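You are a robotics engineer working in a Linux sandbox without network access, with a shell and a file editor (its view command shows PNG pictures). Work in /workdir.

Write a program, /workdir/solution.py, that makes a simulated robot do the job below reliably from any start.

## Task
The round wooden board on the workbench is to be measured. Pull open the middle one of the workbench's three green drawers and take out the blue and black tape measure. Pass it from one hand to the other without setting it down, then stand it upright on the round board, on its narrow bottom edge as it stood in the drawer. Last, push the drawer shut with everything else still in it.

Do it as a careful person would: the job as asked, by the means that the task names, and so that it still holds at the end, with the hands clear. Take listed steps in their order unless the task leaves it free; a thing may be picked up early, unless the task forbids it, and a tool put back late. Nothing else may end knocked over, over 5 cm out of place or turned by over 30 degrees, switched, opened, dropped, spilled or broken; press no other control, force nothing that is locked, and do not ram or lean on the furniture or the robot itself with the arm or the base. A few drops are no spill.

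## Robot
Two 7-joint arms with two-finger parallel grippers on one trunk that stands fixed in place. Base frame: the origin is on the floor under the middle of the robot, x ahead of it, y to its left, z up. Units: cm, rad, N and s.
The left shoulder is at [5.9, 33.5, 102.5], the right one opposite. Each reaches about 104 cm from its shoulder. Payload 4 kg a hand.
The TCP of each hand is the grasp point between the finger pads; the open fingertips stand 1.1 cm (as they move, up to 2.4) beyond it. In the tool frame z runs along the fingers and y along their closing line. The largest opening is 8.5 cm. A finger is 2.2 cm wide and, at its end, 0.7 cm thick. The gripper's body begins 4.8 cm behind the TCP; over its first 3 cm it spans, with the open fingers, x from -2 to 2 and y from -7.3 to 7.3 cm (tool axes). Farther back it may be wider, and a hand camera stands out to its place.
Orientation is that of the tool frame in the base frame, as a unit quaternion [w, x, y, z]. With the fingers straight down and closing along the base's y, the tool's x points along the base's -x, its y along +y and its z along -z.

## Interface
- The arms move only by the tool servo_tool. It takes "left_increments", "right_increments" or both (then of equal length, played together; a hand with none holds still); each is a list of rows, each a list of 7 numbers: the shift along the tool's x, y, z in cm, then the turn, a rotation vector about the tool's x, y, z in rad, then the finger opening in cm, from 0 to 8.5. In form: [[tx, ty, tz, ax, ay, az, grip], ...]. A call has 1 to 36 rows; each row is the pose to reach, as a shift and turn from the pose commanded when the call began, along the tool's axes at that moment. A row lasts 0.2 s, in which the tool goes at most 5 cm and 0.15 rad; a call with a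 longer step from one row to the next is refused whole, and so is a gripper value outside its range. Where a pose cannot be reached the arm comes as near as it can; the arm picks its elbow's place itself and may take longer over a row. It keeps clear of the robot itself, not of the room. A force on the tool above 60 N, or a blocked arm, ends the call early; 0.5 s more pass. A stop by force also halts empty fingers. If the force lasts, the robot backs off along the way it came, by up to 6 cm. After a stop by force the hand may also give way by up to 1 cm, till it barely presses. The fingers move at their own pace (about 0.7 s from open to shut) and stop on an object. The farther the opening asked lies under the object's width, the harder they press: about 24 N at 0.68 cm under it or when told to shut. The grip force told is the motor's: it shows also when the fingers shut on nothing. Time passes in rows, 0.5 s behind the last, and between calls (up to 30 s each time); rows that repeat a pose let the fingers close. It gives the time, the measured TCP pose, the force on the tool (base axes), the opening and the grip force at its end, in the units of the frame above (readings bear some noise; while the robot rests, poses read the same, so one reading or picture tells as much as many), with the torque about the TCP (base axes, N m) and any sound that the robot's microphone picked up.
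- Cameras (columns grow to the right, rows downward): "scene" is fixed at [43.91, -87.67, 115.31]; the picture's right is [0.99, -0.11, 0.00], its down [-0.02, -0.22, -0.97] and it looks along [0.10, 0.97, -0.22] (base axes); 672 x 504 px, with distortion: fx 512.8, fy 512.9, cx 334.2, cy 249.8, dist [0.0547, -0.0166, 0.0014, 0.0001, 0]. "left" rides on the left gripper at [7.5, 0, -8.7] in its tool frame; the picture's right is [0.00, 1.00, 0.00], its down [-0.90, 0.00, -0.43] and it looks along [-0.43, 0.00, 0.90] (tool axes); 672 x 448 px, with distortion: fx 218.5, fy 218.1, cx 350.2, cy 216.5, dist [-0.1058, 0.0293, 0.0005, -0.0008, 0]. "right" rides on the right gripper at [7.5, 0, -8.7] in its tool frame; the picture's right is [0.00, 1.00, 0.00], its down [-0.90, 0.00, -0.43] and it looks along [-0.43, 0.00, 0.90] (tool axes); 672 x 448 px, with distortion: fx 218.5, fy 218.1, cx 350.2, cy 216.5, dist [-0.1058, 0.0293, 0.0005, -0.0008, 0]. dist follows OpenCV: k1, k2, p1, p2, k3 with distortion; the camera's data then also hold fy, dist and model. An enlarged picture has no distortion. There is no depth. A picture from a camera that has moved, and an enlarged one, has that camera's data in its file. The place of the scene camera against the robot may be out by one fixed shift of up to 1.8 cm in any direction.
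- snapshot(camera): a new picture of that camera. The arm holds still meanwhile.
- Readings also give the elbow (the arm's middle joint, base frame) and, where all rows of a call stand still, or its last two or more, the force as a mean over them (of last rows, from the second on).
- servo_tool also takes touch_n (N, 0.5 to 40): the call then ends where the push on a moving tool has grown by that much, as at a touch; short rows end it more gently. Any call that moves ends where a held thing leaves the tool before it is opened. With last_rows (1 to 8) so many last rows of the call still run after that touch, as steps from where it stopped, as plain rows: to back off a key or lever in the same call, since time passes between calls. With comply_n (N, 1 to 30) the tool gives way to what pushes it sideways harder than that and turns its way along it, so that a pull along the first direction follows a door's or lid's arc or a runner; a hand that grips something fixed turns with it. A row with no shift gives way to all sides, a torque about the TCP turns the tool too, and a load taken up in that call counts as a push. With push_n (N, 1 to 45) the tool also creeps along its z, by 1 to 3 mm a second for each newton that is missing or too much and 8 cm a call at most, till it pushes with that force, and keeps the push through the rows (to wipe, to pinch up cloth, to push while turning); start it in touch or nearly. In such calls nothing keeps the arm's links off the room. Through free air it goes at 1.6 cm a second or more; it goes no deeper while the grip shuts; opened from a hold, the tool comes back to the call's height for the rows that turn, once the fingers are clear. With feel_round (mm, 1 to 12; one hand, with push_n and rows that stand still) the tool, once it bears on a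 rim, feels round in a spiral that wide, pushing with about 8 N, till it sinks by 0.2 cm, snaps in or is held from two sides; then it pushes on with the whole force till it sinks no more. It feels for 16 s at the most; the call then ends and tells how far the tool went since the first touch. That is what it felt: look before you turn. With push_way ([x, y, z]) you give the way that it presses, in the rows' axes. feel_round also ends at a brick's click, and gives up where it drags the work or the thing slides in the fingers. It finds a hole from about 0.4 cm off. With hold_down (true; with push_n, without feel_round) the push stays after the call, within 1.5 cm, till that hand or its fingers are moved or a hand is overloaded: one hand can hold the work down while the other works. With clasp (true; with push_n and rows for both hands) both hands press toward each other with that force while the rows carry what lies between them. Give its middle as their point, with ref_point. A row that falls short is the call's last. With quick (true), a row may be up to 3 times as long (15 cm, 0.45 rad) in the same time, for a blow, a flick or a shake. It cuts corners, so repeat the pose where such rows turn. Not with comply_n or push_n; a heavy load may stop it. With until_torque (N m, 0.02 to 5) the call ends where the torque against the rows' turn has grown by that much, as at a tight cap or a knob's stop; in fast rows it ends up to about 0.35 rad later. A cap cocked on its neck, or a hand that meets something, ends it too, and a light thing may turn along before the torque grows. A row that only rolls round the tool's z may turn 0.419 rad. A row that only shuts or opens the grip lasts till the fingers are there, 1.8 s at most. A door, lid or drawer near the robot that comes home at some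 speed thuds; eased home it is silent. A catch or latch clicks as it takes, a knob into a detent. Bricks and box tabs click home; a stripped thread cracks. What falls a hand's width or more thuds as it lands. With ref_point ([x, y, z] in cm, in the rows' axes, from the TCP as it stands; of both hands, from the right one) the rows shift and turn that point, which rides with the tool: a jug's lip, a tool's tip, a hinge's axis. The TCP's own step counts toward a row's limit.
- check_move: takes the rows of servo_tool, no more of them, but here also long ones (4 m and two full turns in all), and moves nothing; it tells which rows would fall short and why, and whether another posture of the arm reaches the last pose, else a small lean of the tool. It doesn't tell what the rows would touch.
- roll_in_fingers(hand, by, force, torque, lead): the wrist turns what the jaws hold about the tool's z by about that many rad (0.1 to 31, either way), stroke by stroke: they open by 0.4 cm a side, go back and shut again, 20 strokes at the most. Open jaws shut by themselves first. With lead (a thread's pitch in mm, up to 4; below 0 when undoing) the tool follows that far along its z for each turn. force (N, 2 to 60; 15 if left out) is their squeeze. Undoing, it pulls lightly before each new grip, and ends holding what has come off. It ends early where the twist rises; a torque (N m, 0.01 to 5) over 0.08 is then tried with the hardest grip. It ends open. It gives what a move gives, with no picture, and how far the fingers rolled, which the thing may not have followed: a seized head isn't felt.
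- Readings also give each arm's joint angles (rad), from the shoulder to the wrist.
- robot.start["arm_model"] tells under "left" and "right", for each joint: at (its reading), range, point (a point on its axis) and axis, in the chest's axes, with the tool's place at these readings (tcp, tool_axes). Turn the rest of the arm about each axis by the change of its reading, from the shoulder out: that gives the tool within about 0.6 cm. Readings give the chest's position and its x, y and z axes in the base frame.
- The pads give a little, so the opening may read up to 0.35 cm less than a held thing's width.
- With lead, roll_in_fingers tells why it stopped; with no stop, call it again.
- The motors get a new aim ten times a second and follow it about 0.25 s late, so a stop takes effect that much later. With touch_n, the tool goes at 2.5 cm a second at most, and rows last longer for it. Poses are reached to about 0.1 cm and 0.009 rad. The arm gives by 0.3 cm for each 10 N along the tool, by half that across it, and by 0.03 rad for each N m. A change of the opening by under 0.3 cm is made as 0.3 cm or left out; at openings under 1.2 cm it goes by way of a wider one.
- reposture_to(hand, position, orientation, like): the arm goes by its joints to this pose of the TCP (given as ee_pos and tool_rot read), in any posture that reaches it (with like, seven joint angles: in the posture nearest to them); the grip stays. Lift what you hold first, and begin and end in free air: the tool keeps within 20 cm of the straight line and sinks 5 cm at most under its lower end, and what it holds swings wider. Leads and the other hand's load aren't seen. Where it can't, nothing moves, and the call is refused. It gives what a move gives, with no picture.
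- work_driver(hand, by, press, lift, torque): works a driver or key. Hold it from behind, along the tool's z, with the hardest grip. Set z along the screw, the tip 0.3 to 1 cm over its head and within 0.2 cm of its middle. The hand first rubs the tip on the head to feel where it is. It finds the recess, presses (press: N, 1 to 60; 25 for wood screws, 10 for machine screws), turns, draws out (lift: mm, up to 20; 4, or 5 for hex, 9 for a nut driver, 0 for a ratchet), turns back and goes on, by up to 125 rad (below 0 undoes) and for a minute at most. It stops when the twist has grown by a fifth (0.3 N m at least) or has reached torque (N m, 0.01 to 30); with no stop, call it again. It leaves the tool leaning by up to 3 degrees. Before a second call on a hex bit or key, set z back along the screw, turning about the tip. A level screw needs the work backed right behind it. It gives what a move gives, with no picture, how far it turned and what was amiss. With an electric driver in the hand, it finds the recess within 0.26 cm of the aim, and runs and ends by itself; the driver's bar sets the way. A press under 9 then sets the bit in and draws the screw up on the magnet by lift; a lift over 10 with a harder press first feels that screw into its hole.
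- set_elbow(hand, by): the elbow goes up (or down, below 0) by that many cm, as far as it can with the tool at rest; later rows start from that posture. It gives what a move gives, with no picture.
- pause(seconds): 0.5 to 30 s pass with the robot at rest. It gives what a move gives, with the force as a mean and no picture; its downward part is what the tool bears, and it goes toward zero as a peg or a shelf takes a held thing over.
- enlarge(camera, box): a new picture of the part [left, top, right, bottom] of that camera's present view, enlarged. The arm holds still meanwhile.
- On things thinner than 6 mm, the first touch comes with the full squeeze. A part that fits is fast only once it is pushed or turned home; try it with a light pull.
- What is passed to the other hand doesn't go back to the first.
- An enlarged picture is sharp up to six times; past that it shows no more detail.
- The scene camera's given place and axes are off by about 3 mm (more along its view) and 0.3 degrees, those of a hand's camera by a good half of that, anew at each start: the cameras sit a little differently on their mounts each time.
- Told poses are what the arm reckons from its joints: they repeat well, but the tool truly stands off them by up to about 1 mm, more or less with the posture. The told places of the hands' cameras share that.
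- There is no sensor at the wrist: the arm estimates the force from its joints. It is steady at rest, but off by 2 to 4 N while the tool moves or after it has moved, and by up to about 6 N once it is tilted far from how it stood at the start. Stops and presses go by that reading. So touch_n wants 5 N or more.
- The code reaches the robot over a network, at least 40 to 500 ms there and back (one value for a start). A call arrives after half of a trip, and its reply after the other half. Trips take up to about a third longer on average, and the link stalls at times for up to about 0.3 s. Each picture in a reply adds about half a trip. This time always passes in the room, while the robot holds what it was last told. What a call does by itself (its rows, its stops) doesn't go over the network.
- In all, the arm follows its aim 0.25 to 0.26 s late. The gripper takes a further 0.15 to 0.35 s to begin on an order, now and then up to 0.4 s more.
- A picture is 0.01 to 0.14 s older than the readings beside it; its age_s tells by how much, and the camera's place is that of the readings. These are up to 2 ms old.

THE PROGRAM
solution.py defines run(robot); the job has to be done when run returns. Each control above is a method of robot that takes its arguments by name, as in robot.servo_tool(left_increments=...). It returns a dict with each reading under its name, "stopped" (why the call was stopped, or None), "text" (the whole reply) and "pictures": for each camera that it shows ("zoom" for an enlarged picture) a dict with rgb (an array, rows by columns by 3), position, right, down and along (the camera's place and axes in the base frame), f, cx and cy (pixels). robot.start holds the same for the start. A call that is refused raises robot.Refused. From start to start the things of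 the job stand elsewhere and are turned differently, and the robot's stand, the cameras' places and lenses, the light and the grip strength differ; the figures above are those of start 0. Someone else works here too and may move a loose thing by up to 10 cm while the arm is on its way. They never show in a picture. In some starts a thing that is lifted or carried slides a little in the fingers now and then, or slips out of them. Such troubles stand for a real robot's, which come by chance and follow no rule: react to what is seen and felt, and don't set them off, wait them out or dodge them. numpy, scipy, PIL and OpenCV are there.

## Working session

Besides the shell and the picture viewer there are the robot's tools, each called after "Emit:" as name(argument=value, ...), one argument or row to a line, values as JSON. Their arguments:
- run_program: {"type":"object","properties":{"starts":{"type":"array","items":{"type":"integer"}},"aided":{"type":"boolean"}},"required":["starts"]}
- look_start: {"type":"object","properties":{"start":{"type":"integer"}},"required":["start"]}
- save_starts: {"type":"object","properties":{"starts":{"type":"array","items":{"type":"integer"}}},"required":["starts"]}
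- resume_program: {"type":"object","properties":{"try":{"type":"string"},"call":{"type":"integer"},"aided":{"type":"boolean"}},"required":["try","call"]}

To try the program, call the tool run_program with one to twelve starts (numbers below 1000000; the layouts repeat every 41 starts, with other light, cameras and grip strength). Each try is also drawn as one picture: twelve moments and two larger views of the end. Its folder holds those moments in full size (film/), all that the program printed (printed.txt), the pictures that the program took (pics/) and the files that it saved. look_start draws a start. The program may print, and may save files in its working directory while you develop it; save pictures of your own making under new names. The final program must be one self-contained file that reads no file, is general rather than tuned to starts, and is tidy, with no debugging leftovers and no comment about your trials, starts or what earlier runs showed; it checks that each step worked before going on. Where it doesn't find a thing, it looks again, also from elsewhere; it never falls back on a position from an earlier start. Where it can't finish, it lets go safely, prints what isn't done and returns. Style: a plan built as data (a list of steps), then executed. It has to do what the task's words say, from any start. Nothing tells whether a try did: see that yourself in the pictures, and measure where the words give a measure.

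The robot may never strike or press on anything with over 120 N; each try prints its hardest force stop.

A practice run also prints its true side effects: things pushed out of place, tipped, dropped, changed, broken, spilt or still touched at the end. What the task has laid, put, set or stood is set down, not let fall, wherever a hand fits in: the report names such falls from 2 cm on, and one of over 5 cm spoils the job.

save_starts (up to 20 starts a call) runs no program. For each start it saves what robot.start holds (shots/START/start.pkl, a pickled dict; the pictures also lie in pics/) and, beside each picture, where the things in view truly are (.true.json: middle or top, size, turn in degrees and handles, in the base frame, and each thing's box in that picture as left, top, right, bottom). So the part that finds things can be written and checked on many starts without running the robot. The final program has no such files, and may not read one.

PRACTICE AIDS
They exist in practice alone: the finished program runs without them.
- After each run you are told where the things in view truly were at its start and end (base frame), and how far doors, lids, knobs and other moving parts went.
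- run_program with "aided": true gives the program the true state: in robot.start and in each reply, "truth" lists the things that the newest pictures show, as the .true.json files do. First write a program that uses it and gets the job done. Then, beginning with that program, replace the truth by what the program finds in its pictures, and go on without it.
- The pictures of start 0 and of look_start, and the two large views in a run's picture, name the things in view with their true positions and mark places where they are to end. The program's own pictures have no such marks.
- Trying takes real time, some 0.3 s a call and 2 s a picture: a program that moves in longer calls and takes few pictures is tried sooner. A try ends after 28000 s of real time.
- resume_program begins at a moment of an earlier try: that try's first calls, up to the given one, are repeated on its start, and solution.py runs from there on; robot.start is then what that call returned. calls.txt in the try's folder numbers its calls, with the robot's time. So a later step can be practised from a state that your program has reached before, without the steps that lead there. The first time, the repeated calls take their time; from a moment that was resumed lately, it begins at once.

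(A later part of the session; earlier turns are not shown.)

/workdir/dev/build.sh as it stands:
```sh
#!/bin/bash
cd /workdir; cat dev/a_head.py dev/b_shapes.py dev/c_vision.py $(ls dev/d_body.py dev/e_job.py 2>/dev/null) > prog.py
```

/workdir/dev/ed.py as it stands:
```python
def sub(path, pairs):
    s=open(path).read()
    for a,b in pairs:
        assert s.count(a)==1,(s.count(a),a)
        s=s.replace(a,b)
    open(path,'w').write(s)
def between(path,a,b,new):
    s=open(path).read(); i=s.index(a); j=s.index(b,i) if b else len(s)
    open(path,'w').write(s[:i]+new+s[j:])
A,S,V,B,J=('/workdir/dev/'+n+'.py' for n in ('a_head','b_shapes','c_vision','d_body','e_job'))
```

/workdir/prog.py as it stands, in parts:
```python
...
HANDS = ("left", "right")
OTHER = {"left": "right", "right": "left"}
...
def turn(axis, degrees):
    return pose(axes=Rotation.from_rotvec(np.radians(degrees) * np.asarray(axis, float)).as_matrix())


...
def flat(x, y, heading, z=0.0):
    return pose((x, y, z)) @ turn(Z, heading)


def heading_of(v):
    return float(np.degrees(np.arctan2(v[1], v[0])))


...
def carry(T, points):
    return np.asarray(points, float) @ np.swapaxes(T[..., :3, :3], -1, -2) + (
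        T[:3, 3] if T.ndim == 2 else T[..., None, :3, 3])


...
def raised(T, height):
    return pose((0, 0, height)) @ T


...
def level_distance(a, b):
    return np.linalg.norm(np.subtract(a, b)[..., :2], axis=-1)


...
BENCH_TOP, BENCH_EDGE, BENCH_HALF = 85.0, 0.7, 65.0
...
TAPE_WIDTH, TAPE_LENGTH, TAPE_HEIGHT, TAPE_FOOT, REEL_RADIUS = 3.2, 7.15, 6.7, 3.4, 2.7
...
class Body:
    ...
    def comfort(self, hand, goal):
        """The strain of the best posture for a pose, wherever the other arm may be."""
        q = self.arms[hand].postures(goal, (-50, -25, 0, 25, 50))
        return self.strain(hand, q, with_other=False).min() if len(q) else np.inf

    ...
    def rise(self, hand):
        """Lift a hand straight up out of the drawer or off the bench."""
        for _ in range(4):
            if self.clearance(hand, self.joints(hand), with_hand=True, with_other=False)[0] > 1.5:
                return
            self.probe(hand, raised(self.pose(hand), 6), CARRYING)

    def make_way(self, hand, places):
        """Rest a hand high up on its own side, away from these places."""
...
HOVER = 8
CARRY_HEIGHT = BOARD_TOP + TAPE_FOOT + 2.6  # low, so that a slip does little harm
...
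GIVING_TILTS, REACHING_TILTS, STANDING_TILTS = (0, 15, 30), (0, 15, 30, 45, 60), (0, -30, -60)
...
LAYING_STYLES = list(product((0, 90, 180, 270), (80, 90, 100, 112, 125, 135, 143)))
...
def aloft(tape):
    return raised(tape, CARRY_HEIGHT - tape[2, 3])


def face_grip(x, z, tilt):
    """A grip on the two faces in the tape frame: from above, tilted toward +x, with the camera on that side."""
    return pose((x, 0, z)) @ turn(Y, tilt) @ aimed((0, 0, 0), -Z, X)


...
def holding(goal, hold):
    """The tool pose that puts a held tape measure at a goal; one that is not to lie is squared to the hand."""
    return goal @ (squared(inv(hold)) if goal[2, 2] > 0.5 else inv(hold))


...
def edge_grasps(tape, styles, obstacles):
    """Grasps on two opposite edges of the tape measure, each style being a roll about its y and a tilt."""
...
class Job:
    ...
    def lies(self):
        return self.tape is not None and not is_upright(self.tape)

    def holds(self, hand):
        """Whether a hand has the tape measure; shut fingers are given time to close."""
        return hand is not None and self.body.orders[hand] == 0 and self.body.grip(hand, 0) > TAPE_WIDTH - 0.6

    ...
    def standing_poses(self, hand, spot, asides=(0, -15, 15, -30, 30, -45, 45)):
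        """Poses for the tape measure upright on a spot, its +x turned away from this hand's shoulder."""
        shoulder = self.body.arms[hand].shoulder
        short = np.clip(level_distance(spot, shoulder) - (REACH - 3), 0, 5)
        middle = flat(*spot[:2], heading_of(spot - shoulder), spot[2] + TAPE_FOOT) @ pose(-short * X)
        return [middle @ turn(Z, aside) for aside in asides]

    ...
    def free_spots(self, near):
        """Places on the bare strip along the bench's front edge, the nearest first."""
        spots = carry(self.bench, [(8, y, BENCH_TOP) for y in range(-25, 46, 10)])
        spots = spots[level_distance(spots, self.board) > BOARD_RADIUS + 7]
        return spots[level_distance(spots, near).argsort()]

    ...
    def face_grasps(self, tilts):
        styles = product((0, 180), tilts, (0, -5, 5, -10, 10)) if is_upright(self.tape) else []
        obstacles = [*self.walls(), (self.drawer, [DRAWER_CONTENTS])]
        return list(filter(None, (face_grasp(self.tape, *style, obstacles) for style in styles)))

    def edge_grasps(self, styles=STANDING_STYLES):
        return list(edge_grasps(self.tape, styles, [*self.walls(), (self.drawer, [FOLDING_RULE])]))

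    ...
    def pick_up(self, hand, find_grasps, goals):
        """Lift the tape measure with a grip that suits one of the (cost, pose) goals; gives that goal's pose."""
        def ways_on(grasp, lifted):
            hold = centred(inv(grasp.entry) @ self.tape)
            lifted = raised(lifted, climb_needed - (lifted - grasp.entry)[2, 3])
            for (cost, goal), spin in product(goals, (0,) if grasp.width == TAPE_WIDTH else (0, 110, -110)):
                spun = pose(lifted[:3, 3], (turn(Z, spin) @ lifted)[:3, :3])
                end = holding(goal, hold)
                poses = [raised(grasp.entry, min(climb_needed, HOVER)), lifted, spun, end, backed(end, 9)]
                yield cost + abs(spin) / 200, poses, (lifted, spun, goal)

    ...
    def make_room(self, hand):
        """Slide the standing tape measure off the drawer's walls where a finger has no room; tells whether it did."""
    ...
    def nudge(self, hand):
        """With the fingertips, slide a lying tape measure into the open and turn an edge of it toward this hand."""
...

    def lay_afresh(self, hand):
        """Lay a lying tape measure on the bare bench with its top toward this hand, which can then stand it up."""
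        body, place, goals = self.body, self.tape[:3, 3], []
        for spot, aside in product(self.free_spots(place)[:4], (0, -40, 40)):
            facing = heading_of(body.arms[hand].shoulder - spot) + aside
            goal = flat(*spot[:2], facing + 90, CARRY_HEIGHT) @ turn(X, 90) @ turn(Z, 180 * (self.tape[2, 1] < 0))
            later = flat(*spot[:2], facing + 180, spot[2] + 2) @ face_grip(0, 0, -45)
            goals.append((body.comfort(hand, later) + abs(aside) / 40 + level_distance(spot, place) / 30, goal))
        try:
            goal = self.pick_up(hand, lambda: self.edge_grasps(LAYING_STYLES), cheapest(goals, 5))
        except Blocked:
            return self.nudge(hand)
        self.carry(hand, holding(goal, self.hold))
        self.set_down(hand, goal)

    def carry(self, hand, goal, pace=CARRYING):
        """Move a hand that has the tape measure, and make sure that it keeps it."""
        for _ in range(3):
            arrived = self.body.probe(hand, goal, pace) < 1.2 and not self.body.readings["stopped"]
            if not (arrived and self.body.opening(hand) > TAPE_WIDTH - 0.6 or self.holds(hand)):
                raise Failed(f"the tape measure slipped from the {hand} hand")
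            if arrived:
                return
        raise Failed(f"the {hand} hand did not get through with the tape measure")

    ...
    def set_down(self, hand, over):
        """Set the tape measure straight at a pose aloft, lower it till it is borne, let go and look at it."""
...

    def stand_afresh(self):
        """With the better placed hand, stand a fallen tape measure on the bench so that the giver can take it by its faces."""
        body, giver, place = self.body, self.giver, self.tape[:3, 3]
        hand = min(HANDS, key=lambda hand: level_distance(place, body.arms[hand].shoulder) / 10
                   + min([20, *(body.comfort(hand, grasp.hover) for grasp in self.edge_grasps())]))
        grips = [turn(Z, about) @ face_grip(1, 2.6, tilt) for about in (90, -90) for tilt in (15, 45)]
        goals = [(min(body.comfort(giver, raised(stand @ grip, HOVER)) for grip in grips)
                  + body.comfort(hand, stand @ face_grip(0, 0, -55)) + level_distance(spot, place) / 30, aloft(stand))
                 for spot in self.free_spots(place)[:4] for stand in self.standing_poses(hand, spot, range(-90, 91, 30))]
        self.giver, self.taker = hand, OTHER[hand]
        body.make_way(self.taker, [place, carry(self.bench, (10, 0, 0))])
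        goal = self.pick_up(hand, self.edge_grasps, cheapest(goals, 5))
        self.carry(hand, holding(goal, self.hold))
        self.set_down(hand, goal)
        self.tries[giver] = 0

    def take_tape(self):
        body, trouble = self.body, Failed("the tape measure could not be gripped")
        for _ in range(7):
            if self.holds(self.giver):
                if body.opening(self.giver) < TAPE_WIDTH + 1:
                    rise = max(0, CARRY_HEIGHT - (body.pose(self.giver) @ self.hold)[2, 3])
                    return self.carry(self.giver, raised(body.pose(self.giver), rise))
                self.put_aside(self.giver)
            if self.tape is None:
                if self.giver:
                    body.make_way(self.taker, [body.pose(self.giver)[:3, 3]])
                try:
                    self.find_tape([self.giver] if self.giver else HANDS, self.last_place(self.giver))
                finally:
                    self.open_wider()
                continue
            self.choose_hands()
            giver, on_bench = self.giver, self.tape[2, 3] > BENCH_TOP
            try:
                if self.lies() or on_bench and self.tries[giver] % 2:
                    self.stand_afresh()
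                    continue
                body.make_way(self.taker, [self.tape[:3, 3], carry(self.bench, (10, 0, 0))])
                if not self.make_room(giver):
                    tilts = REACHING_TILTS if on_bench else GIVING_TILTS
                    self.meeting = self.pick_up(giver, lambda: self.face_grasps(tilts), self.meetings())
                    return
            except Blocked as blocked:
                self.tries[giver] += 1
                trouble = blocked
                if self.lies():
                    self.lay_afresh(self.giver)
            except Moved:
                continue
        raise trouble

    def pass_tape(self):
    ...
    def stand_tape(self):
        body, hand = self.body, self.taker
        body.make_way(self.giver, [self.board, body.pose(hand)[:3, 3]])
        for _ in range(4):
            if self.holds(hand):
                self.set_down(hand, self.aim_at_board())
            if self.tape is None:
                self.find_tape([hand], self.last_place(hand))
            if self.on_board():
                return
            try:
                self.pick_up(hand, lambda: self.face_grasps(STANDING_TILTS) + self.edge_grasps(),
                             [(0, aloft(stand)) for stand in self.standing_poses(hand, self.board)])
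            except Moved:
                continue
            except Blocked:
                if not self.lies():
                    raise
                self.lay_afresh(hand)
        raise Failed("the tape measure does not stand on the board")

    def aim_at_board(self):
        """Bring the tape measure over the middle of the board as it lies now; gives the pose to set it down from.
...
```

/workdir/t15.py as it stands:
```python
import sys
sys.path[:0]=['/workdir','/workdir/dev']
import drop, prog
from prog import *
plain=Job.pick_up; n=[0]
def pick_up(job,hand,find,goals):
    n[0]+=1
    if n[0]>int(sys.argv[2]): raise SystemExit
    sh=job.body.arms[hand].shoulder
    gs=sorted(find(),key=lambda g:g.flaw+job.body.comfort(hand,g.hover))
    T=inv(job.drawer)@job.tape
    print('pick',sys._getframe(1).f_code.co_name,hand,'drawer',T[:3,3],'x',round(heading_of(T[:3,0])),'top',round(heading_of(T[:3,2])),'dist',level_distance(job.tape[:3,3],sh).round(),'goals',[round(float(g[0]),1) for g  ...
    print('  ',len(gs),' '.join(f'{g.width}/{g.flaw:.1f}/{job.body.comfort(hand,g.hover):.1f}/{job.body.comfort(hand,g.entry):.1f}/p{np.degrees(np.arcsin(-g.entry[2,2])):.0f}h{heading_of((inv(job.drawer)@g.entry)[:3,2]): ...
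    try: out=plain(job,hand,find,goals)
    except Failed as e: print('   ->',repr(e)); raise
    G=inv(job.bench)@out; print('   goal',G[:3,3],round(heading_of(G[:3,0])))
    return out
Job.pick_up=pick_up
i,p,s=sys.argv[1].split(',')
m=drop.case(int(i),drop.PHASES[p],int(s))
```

```bash
cd /workdir; export OMP_NUM_THREADS=1 OPENBLAS_NUM_THREADS=1; sed -i "s/    T=inv(job.drawer)@job.tape/    T=inv(job.drawer if job.tape[2,3]<80 else job.bench)@job.tape/; s/'margin',round(job.body.least_margin,3),'s',round(job.pulled()))/'margin',round(job.body.least_margin,3),'sh',round(heading_of((sh-job.tape[:3,3])@job.bench[:3,:3])),'board',level_distance(job.board,sh).round())/" t15.py; (for c in 6,s 23,s 33,s 6,t; do echo == $c; timeout 140 python3 t15.py $c,1 5 | tail -n +4; done > /tmp/a.txt 2>&1 & for c in 5,t 12,t 20,t 25,t; do echo == $c; timeout 140 python3 t15.py $c,1 5 | tail -n +4; done > /tmp/b.txt 2>&1; wait); cat /tmp/a.txt /tmp/b.txt | grep -v "> Blocked" | sed 's/goals.*margin/m/' | cut -c1-190
```

```text
== 6,s
pick stand_tape right drawer [ 7.29 -4.98 86.6 ] x -67 top 23 dist 70.0 m 0.15 sh -153 board 88.0
   6 7.15/2.9/inf/inf/p37h-157 7.15/2.5/inf/inf/p45h-157 7.15/2.0/inf/inf/p55h-157 7.15/1.5/inf/inf/p65h-157 7.15/1.9/inf/inf/p72h-157 7.15/2.2/inf/inf/p80h-157
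pick lay_afresh right drawer [ 7.29 -4.98 86.6 ] x -67 top 23 dist 70.0 m 0.15 sh -153 board 88.0
   28 7.15/1.6/0.0/0.0/p68h23 7.15/2.0/0.0/0.0/p55h23 7.15/2.2/0.0/0.0/p80h23 7.15/2.2/0.0/0.0/p80h23 7.15/2.5/0.0/0.0/p45h23 7.15/2.9/0.0/0.0/p37h23
pick stand_tape right drawer [ 8.  -5.  86.6] x -66 top 24 dist 70.0 m 0.15 sh -153 board 88.0
   6 7.15/4.4/inf/inf/p37h-156 7.15/2.5/inf/inf/p45h-156 7.15/2.0/inf/inf/p55h-156 7.15/1.5/inf/inf/p65h-156 7.15/1.9/inf/inf/p72h-156 7.15/2.2/inf/inf/p80h-156
pick lay_afresh right drawer [ 8.  -5.  86.6] x -66 top 24 dist 70.0 m 0.15 sh -153 board 88.0
   28 7.15/1.6/0.0/0.0/p68h24 7.15/2.0/0.0/0.0/p55h24 7.15/2.2/0.0/0.0/p80h24 7.15/2.2/0.0/0.0/p80h24 7.15/2.5/0.0/0.0/p45h24 7.15/2.9/0.0/0.0/p37h24
== 23,s
pick stand_tape right drawer [18.53 -4.64 86.6 ] x 36 top -54 dist 81.0 m 0.15 sh -149 board 86.0
   5 7.15/2.7/inf/inf/p45h126 7.15/2.0/inf/inf/p55h126 7.15/1.5/inf/inf/p65h126 7.15/1.9/inf/inf/p72h126 7.15/2.2/inf/inf/p80h126
pick lay_afresh right drawer [18.53 -4.64 86.6 ] x 36 top -54 dist 81.0 m 0.15 sh -149 board 86.0
   28 6.7/3.5/0.0/0.0/p55h36 6.7/4.1/0.0/0.0/p45h36 6.7/4.5/0.0/0.1/p37h36 6.7/3.1/2.5/0.6/p68h36 7.15/2.2/inf/inf/p80h126 7.15/2.8/inf/inf/p90h36
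pick stand_tape right drawer [ 8.  -5.  86.6] x 36 top -54 dist 72.0 m 0.15 sh -144 board 86.0
   6 7.15/2.9/inf/inf/p37h126 7.15/2.5/inf/inf/p45h126 7.15/2.0/inf/inf/p55h126 7.15/1.5/inf/inf/p65h126 7.15/1.9/inf/inf/p72h126 7.15/2.2/inf/inf/p80h126
pick lay_afresh right drawer [ 8.  -5.  86.6] x 36 top -54 dist 72.0 m 0.15 sh -144 board 86.0
   28 6.7/1.6/0.0/0.0/p68h36 6.7/2.0/0.0/0.0/p55h36 6.7/2.5/0.0/0.0/p45h36 6.7/2.2/0.3/0.0/p80h36 6.7/2.2/0.3/0.0/p80h36 6.7/2.9/0.0/0.0/p37h36
== 33,s
/workdir/t15.py:13: RuntimeWarning: invalid value encountered in arcsin
  print('  ',len(gs),' '.join(f'{g.width}/{g.flaw:.1f}/{job.body.comfort(hand,g.hover):.1f}/{job.body.comfort(hand,g.entry):.1f}/p{np.degrees(np.arcsin(-g.entry[2,2])):.0f}h{heading_of((inv(
pick stand_tape right drawer [15.35 20.23 86.6 ] x 144 top 54 dist 94.0 m 0.15 sh -134 board 93.0
   6 7.15/2.9/inf/inf/p37h-126 7.15/2.5/inf/inf/p45h-126 7.15/2.0/inf/inf/p55h-126 7.15/1.5/inf/inf/p65h-126 7.15/1.9/inf/inf/p72h-126 7.15/2.2/inf/inf/p80h-126
pick lay_afresh right drawer [15.35 20.23 86.6 ] x 144 top 54 dist 94.0 m 0.15 sh -134 board 93.0
   28 7.15/2.9/0.1/0.6/p37h54 7.15/2.5/1.8/1.0/p45h54 7.15/2.2/inf/inf/p80h-126 7.15/2.8/inf/inf/pnanh144 7.15/2.2/inf/inf/p80h54 7.15/1.6/inf/inf/p68h54
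pick stand_tape right drawer [ 8.  25.  86.6] x 143 top 53 dist 92.0 m 0.15 sh -129 board 93.0
   6 7.15/2.9/inf/inf/p37h-127 7.15/2.5/inf/inf/p45h-127 7.15/2.0/inf/inf/p55h-127 7.15/1.5/inf/inf/p65h-127 7.15/1.9/inf/inf/p72h-127 7.15/2.2/inf/inf/p80h-127
pick lay_afresh right drawer [ 8.  25.  86.6] x 143 top 53 dist 92.0 m 0.15 sh -129 board 93.0
   28 7.15/2.9/0.1/0.3/p37h53 7.15/2.5/0.6/0.3/p45h53 7.15/2.2/inf/inf/p80h-127 7.15/2.8/inf/inf/p90h143 7.15/2.2/inf/inf/p80h53 7.15/1.6/inf/inf/p68h53
== 6,t
pick stand_tape right drawer [33.02 -7.27 88.6 ] x 129 top -141 dist 93.0 m 0.15 sh -162 board 88.0
   6 7.15/2.9/1.9/1.1/p37h39 7.15/2.5/inf/inf/p45h39 7.15/2.0/inf/inf/p55h39 7.15/1.5/inf/inf/p65h39 7.15/1.9/inf/inf/p72h39 7.15/2.2/inf/inf/p80h39
   goal [28.2  -6.83 93.  ] 20
6 ('stan', 2) 1 FAIL (33,-7,89) h129 att2 l r X re stan:F stan:B stan:B stan:B stan:B stan:B n=58 cpu=11
== 5,t
pick stand_tape right drawer [ 29.54 -15.07  88.6 ] x 141 top 51 dist 88.0 m 0.15 sh -166 board 87.0
   6 7.15/2.9/inf/inf/p37h-129 7.15/2.5/inf/inf/p45h-129 7.15/2.0/inf/inf/p55h-129 7.15/1.5/inf/inf/p65h-129 7.15/1.9/inf/inf/p72h-129 7.15/2.2/inf/inf/p80h-129
pick lay_afresh right drawer [ 29.54 -15.07  88.6 ] x 141 top 51 dist 88.0 m 0.15 sh -166 board 87.0
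   28 7.15/2.9/0.4/1.6/p37h51 7.15/2.5/2.5/1.4/p45h51 7.15/2.2/inf/inf/p80h-129 7.15/2.8/inf/inf/p90h141 7.15/2.2/inf/inf/p80h51 7.15/1.6/inf/inf/p68h51
pick stand_tape right drawer [ 24.93 -14.9   88.6 ] x 130 top 40 dist 83.0 m 0.15 sh -165 board 87.0
   6 7.15/2.9/inf/inf/p37h-140 7.15/2.5/inf/inf/p45h-140 7.15/2.0/inf/inf/p55h-140 7.15/1.5/inf/inf/p65h-140 7.15/1.9/inf/inf/p72h-140 7.15/2.2/inf/inf/p80h-140
pick lay_afresh right drawer [ 24.93 -14.9   88.6 ] x 130 top 40 dist 83.0 m 0.15 sh -165 board 87.0
   28 7.15/2.0/0.2/0.0/p55h40 7.15/2.5/0.0/0.0/p45h40 7.15/2.9/0.0/0.2/p37h40 7.15/2.2/inf/inf/p80h-140 7.15/2.8/inf/inf/p90h130 7.15/2.2/inf/inf/p80h40
== 12,t
pick stand_tape right drawer [16.68 14.63 86.6 ] x -79 top 11 dist 88.0 m 0.15 sh -145 board 82.0
   6 7.15/2.9/inf/inf/p37h-169 7.15/2.5/inf/inf/p45h-169 7.15/2.0/inf/inf/p55h-169 7.15/1.5/inf/inf/p65h-169 7.15/1.9/inf/inf/p72h-169 7.15/2.2/inf/inf/p80h-169
pick lay_afresh right drawer [16.68 14.63 86.6 ] x -79 top 11 dist 88.0 m 0.15 sh -145 board 82.0
   28 7.15/2.5/0.1/0.1/p45h11 7.15/2.9/0.0/0.1/p37h11 7.15/2.2/inf/inf/p80h-169 7.15/2.8/inf/inf/p90h-79 7.15/2.2/inf/inf/p80h11 7.15/1.6/inf/inf/p68h11
pick stand_tape right drawer [ 8.  15.  86.6] x -70 top 20 dist 82.0 m 0.15 sh -141 board 82.0
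   6 7.15/2.9/inf/inf/p37h-160 7.15/2.5/inf/inf/p45h-160 7.15/2.0/inf/inf/p55h-160 7.15/1.5/inf/inf/p65h-160 7.15/1.9/inf/inf/p72h-160 7.15/2.2/inf/inf/p80h-160
pick lay_afresh right drawer [ 8.  15.  86.6] x -70 top 20 dist 82.0 m 0.15 sh -141 board 82.0
   28 7.15/2.0/0.0/0.0/p55h20 7.15/2.5/0.0/0.0/p45h20 7.15/2.9/0.0/0.0/p37h20 7.15/1.6/2.8/0.7/p68h20 7.15/2.2/inf/inf/p80h-160 7.15/2.8/inf/inf/p90h-70
== 20,t
pick stand_tape right drawer [ 22.88 -10.93  88.6 ] x -57 top 33 dist 77.0 m 0.15 sh -160 board 74.0
   6 7.15/2.9/inf/inf/p37h-147 7.15/2.5/inf/inf/p45h-147 7.15/2.0/inf/inf/p55h-147 7.15/1.5/inf/inf/p65h-147 7.15/1.9/inf/inf/p72h-147 7.15/2.2/inf/inf/p80h-147
pick lay_afresh right drawer [ 22.88 -10.93  88.6 ] x -57 top 33 dist 77.0 m 0.15 sh -160 board 74.0
   28 7.15/1.6/0.1/0.0/p68h33 7.15/2.0/0.0/0.0/p55h33 7.15/2.5/0.0/0.0/p45h33 7.15/2.9/0.0/0.0/p37h33 7.15/2.2/inf/inf/p80h-147 7.15/2.8/inf/inf/p90h-57
pick stand_tape right drawer [ 17.76 -17.6   88.6 ] x -62 top 28 dist 70.0 m 0.15 sh -164 board 74.0
   6 7.15/2.9/inf/inf/p37h-152 7.15/2.5/inf/inf/p45h-152 7.15/2.0/inf/inf/p55h-152 7.15/1.5/inf/inf/p65h-152 7.15/1.9/inf/inf/p72h-152 7.15/2.2/inf/inf/p80h-152
pick lay_afresh right drawer [ 17.76 -17.6   88.6 ] x -62 top 28 dist 70.0 m 0.15 sh -164 board 74.0
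   28 7.15/1.6/0.0/0.0/p68h28 7.15/2.0/0.0/0.0/p55h28 7.15/2.2/0.0/0.0/p80h28 7.15/2.2/0.0/0.0/p80h28 7.15/2.5/0.0/0.0/p45h28 7.15/2.9/0.0/0.0/p37h28
== 25,t
pick stand_tape right drawer [ 32.01 -16.12  88.6 ] x 72 top -18 dist 86.0 m 0.15 sh -163 board 88.0
   6 7.15/2.9/inf/inf/p37h162 7.15/2.5/inf/inf/p45h162 7.15/2.0/inf/inf/p55h162 7.15/1.5/inf/inf/p65h162 7.15/1.9/inf/inf/p72h162 7.15/2.2/inf/inf/p80h162
pick lay_afresh right drawer [ 32.01 -16.12  88.6 ] x 72 top -18 dist 86.0 m 0.15 sh -163 board 88.0
   28 7.15/2.9/0.0/0.2/p37h-18 7.15/2.5/0.5/0.2/p45h-18 7.15/2.2/inf/inf/p80h162 7.15/2.8/inf/inf/p90h72 7.15/2.2/inf/inf/p80h-18 7.15/1.6/inf/inf/p68h-18
pick stand_tape right drawer [ 29.86 -15.58  88.6 ] x 83 top -7 dist 84.0 m 0.15 sh -162 board 88.0
   6 7.15/2.9/inf/inf/p37h173 7.15/2.5/inf/inf/p45h173 7.15/2.0/inf/inf/p55h173 7.15/1.5/inf/inf/p65h173 7.15/1.9/inf/inf/p72h173 7.15/2.2/inf/inf/p80h173
pick lay_afresh right drawer [ 29.86 -15.58  88.6 ] x 83 top -7 dist 84.0 m 0.15 sh -162 board 88.0
   28 7.15/2.0/0.5/0.1/p55h-7 7.15/2.5/0.0/0.0/p45h-7 7.15/2.9/0.0/0.0/p37h-7 7.15/2.2/inf/inf/p80h173 7.15/2.8/inf/inf/p90h83 7.15/2.2/inf/inf/p80h-7
```

```bash
cd /workdir; export OMP_NUM_THREADS=1 OPENBLAS_NUM_THREADS=1; python3 - <<'E'
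import sys; sys.path.insert(0,'dev')
from ed import *
between(J,"    def stand_afresh(self):","    def take_tape(self):",'''    def stand_afresh(self, hand, next_hand):
        """Stand a fallen tape measure on the bare bench, so that the next hand can take it by its faces."""
        body, place, goals = self.body, self.tape[:3, 3], []
        grips = [raised(turn(Z, about) @ face_grip(1, 2.6, tilt), HOVER) for about in (90, -90) for tilt in (15, 45)]
        for spot in self.free_spots(place)[:4]:
            for stand in self.standing_poses(hand, spot, range(-90, 91, 30)):
                cost = min(body.comfort(next_hand, stand @ grip) for grip in grips) + level_distance(spot, place) / 30
                goals.append((cost, aloft(stand)))
        self.put_at(hand, self.pick_up(hand, self.edge_grasps, goals))

    def nearer_hand(self):
        """The hand that is better placed for the edges of the tape measure."""
        def effort(hand):
            strain = min([20, *(self.body.comfort(hand, grasp.hover) for grasp in self.edge_grasps())])
            return strain + level_distance(self.tape[:3, 3], self.body.arms[hand].shoulder) / 10

        return min(HANDS, key=effort)

''')
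between(J,"    def lay_afresh(self, hand):","    def carry(self, hand, goal",'''    def lay_afresh(self, hand):
        """Lay a lying tape measure on the bare bench with its top more toward this hand, which can then stand it up."""
        body, place, goals = self.body, self.tape[:3, 3], []
        shoulder = body.arms[hand].shoulder
        for spot, aside in product(self.free_spots(place)[:4], range(-120, 121, 40)):
            facing = heading_of(shoulder - spot) + aside
            goal = flat(*spot[:2], facing + 90, CARRY_HEIGHT) @ turn(X, 90) @ turn(Z, 180 * (self.tape[2, 1] < 0))
            goals.append((abs(aside) / 12 + level_distance(spot, shoulder) / 5, goal))
        try:
            self.put_at(hand, self.pick_up(hand, lambda: self.edge_grasps(LAYING_STYLES), goals))
        except Blocked:
            self.nudge(hand)

    def put_at(self, hand, over):
        self.carry(hand, holding(over, self.hold))
        self.set_down(hand, over)

''')
sub(J,[
('''            for (cost, goal), spin in product(goals, (0,) if grasp.width == TAPE_WIDTH else (0, 110, -110)):
''','''            best = sorted(goals, key=lambda pair: pair[0] + min(self.body.comfort(hand, holding(pair[1], hold)), 20))
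            for (cost, goal), spin in product(best[:7], (0,) if grasp.width == TAPE_WIDTH else (0, 110, -110)):
'''),
('''            giver, on_bench = self.giver, self.tape[2, 3] > BENCH_TOP
            try:
                if self.lies() or on_bench and self.tries[giver] % 2:
                    self.stand_afresh()
                    continue
                body.make_way(self.taker, [self.tape[:3, 3], carry(self.bench, (10, 0, 0))])
                if not self.make_room(giver):
''','''            giver, on_bench = self.giver, self.tape[2, 3] > BENCH_TOP
            fallen = self.lies() or on_bench and self.tries[giver] % 2
            if fallen:
                self.giver = self.nearer_hand()
                self.taker = OTHER[self.giver]
            try:
                body.make_way(self.taker, [self.tape[:3, 3], carry(self.bench, (10, 0, 0))])
                if fallen:
                    self.stand_afresh(self.giver, giver)
                    self.tries[giver] = 0
                elif not self.make_room(giver):
'''),
('''        for _ in range(4):
            if self.holds(hand):
                self.set_down(hand, self.aim_at_board())''','''        for _ in range(7):
            if self.holds(hand):
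                self.set_down(hand, self.aim_at_board())'''),
('''                self.pick_up(hand, lambda: self.face_grasps(STANDING_TILTS) + self.edge_grasps(),
                             [(0, aloft(stand)) for stand in self.standing_poses(hand, self.board)])
''','''                if self.lies():
                    self.stand_afresh(hand, hand)
                else:
                    self.pick_up(hand, lambda: self.face_grasps(STANDING_TILTS) + self.edge_grasps(),
                                 [(0, aloft(stand)) for stand in self.standing_poses(hand, self.board)])
'''),
])
E
bash dev/build.sh; (timeout 560 python3 dev/drop.py 6,s,1 23,s,1 33,s,1 6,t,1 8,s,1 3,s,0 14,k,1 > /tmp/a.txt 2>&1 & timeout 560 python3 dev/drop.py 5,t,1 12,t,1 20,t,1 25,t,1 33,t,1 10,t,0 14,p,0 > /tmp/b.txt 2>&1; wait); cat /tmp/a.txt /tmp/b.txt | cut -c1-170
```

```text
6 ('stan', 1) 1 ok (7,-5,87) h-67 att2 l r X re re r stan:F n=88 cpu=23
23 ('stan', 1) 1 ok (19,-5,87) h36 att1 l r X rz re r stan:F n=86 cpu=24
33 ('stan', 1) 1 ok (15,20,87) h144 att1 l r X re rz re r stan:F n=104 cpu=29
6 ('stan', 2) 1 ok (33,-7,89) h129 att2 l r X re r stan:F n=76 cpu=15
8 ('stan', 1) 1 ok (13,-2,87) h1 att2 l r X re r stan:F n=84 cpu=15
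3 ('stan', 1) 0 ok (10,-2,87) h95 att1 l r X re r stan:F n=75 cpu=14
14 ('take', 2) 1 FAIL (-17,10,70) h-23 att1 l X Nl take:F take:B take:B take:B take:B budget n=301 cpu=197
5 ('stan', 2) 1 ok (30,-15,89) h141 att1 l r X re re r stan:F n=90 cpu=20
12 ('stan', 2) 1 ok (17,15,87) h-79 att2 l r X re rz re r stan:F n=101 cpu=27
20 ('stan', 2) 1 ok (23,-11,89) h-57 att2 l r X re re r stan:F n=85 cpu=21
25 ('stan', 2) 1 ok (32,-16,89) h72 att1 l r X re re r stan:F n=89 cpu=21
33 ('stan', 2) 1 ok (32,3,87) h69 att1 l r X Nr rz re r stan:F n=97 cpu=27
10 ('stan', 2) 0 ok (36,-12,89) h-24 att1 r l X lz le l stan:F n=92 cpu=21
14 ('pass', 1) 0 ok (8,-1,88) h93 att0 l X le le le le le le le l r pass:F pass:B pass:B n=159 cpu=59
```

```bash
cd /workdir; for f in dev/[a-e]_*.py; do awk -v f=$f 'length>120{print f":"NR": "$0}' $f; done; python3 -m pyflakes prog.py 2>&1 | head; python3 - <<'E'
import ast,re
src=open('/workdir/prog.py').read(); t=ast.parse(src)
names=set()
for n in ast.walk(t):
    if isinstance(n,(ast.FunctionDef,ast.ClassDef)): names.add(n.name)
    if isinstance(n,ast.Name) and isinstance(n.ctx,ast.Store): names.add(n.id)
    if isinstance(n,ast.Attribute) and isinstance(n.ctx,ast.Store): names.add(n.attr)
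    if isinstance(n,ast.alias): names.add(n.name)
print([n for n in names if len(re.findall(r'\b'+re.escape(n)+r'\b',src))<2])
for f in ast.walk(t):
    if isinstance(f,ast.FunctionDef):
        st={n.id for n in ast.walk(f) if isinstance(n,ast.Name) and isinstance(n.ctx,ast.Store)}|{a.arg for a in f.args.args}
        ld={n.id for n in ast.walk(f) if isinstance(n,ast.Name) and isinstance(n.ctx,ast.Load)}
        if st-ld-{'_'}: print(f.name,st-ld-{'_'})
E
```

```text
dev/a_head.py:1: """Take the tape measure from the middle drawer, pass it to the other hand, stand it on the round board, shut the drawer.
dev/a_head.py:154:         """Move each posture toward its goal pose with the least joint motion; also gives the miss that is left (m, rad)."""
dev/b_shapes.py:3: # ---------------------------------------------------------------- shapes of the furniture, the hands and the tape measure
dev/b_shapes.py:67:     parts = [prism([(y, z + 1.05), (y + 0.65, z + 1.05), (y + 1.1, z + 0.3), (y + 1.1, z - 2.7), (y, z - 2.7)], 0, -1.15, 1.15),
dev/b_shapes.py:68:              prism([(y, z - 2.7), (y + 1.15, z - 2.7), (y + 2.95, z - 3.7), (y + 3.2, z - 4.5), (y, z - 4.5)], 0, -1.55, 1.55),
dev/b_shapes.py:69:              prism([(y, z - 4.5), (y + 3.2, z - 4.5), knuckle, (knuckle[0] - 0.4, -9.5), (0.8, -9.5), (0.8, -7.5)], 0, -1.95, 1.95)]
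dev/c_vision.py:49:         return np.where(map_coordinates(self.clear, where, order=1) > 0.99, map_coordinates(layer, where, order=1), np.nan)
dev/c_vision.py:99:         near = np.linalg.norm(level_grid(cells, cells, BENCH_TOP) - view.place, axis=-1) < 4 * (view.place[2] - BENCH_TOP)
dev/c_vision.py:270:     """Shift and turn a tape measure, posed in the frame of the plane that it rests on, till it fits the picture best."""
dev/c_vision.py:306:             yield [plane for plane in supports(view.at_height((column, row), level + 4)) if abs(plane[2, 3] - level) < 5]
dev/d_body.py:125:         count = int(max(np.linalg.norm(ways[:, :3], axis=1).max() / 5, np.linalg.norm(ways[:, 3:], axis=1).max() / 0.2)) + 1
dev/d_body.py:131:                 worst[live] = np.maximum(worst[live], np.where(miss < 5e-3, self.strain(hand, q[live], **checks), np.inf))
dev/e_job.py:83:     """The best grasp on the faces of a standing tape measure for a hand that comes straight down; None if there is none."""
dev/e_job.py:84:     spots = [(0.5, 2.6), (1.1, 2.6)] if tilt in GIVING_TILTS else [carry(turn(Y, tilt), (2.6 if tilt > 0 else 1.8) * Z)[::2]]
dev/e_job.py:89:         entry = tape @ turn(Z, about) @ pose((0, (gaps[0] - gaps[1]) / 2, 2)) @ turn(X, lean) @ face_grip(x, z - 2, tilt)
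dev/e_job.py:293:         return [self.off_handle(first), backed(first, 4.5), first, middle, last, backed(last, 4.5), self.off_handle(last)]
dev/e_job.py:538:         """Carry the tape measure upright to over a spot, or that far short of it and facing it; gives its pose there."""
dev/e_job.py:583:                    for index, (cost, place) in enumerate(places) for stand in self.standing_poses(self.taker, self.board)[1:5]]
python3.13: No module named pyflakes
['numpy']
```

```bash
cd /workdir && ls && ls dev && wc -l dev/[a-e]_*.py && awk 'length>120 {print FILENAME": "FNR": "length}' dev/[a-e]_*.py
```

```text
dev
m.png
mont.py
pics
prog.py
runs
shots
solution.py
start0
summ.py
t.py
t10.py
t11.py
t12.py
t13.py
t14.py
t15.py
t16.py
t17.py
t18.py
t2.py
t3.py
t4.py
t5.py
t6.py
t7.py
t8.py
t9.py
a_head.py
all.sh
b_shapes.py
bak1
bak2
bak3
base.py
bot.py
build.sh
c_vision.py
d_body.py
dev.sh
drop.py
drops.sh
e1.py
e2.py
e_job.py
ed.py
inj.sh
inject.py
kin.py
mock.py
off.py
tapes.json
trailer.py
viz.py
  192 dev/a_head.py
   83 dev/b_shapes.py
  325 dev/c_vision.py
  205 dev/d_body.py
  807 dev/e_job.py
 1612 total
dev/a_head.py: 1: 121
dev/a_head.py: 154: 124
dev/b_shapes.py: 3: 122
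dev/b_shapes.py: 67: 128
dev/b_shapes.py: 68: 127
dev/b_shapes.py: 69: 132
dev/c_vision.py: 49: 123
dev/c_vision.py: 99: 122
dev/c_vision.py: 270: 121
dev/c_vision.py: 306: 121
dev/d_body.py: 125: 124
dev/d_body.py: 131: 122
dev/e_job.py: 83: 124
dev/e_job.py: 84: 125
dev/e_job.py: 89: 121
dev/e_job.py: 293: 122
dev/e_job.py: 538: 121
dev/e_job.py: 583: 127
```

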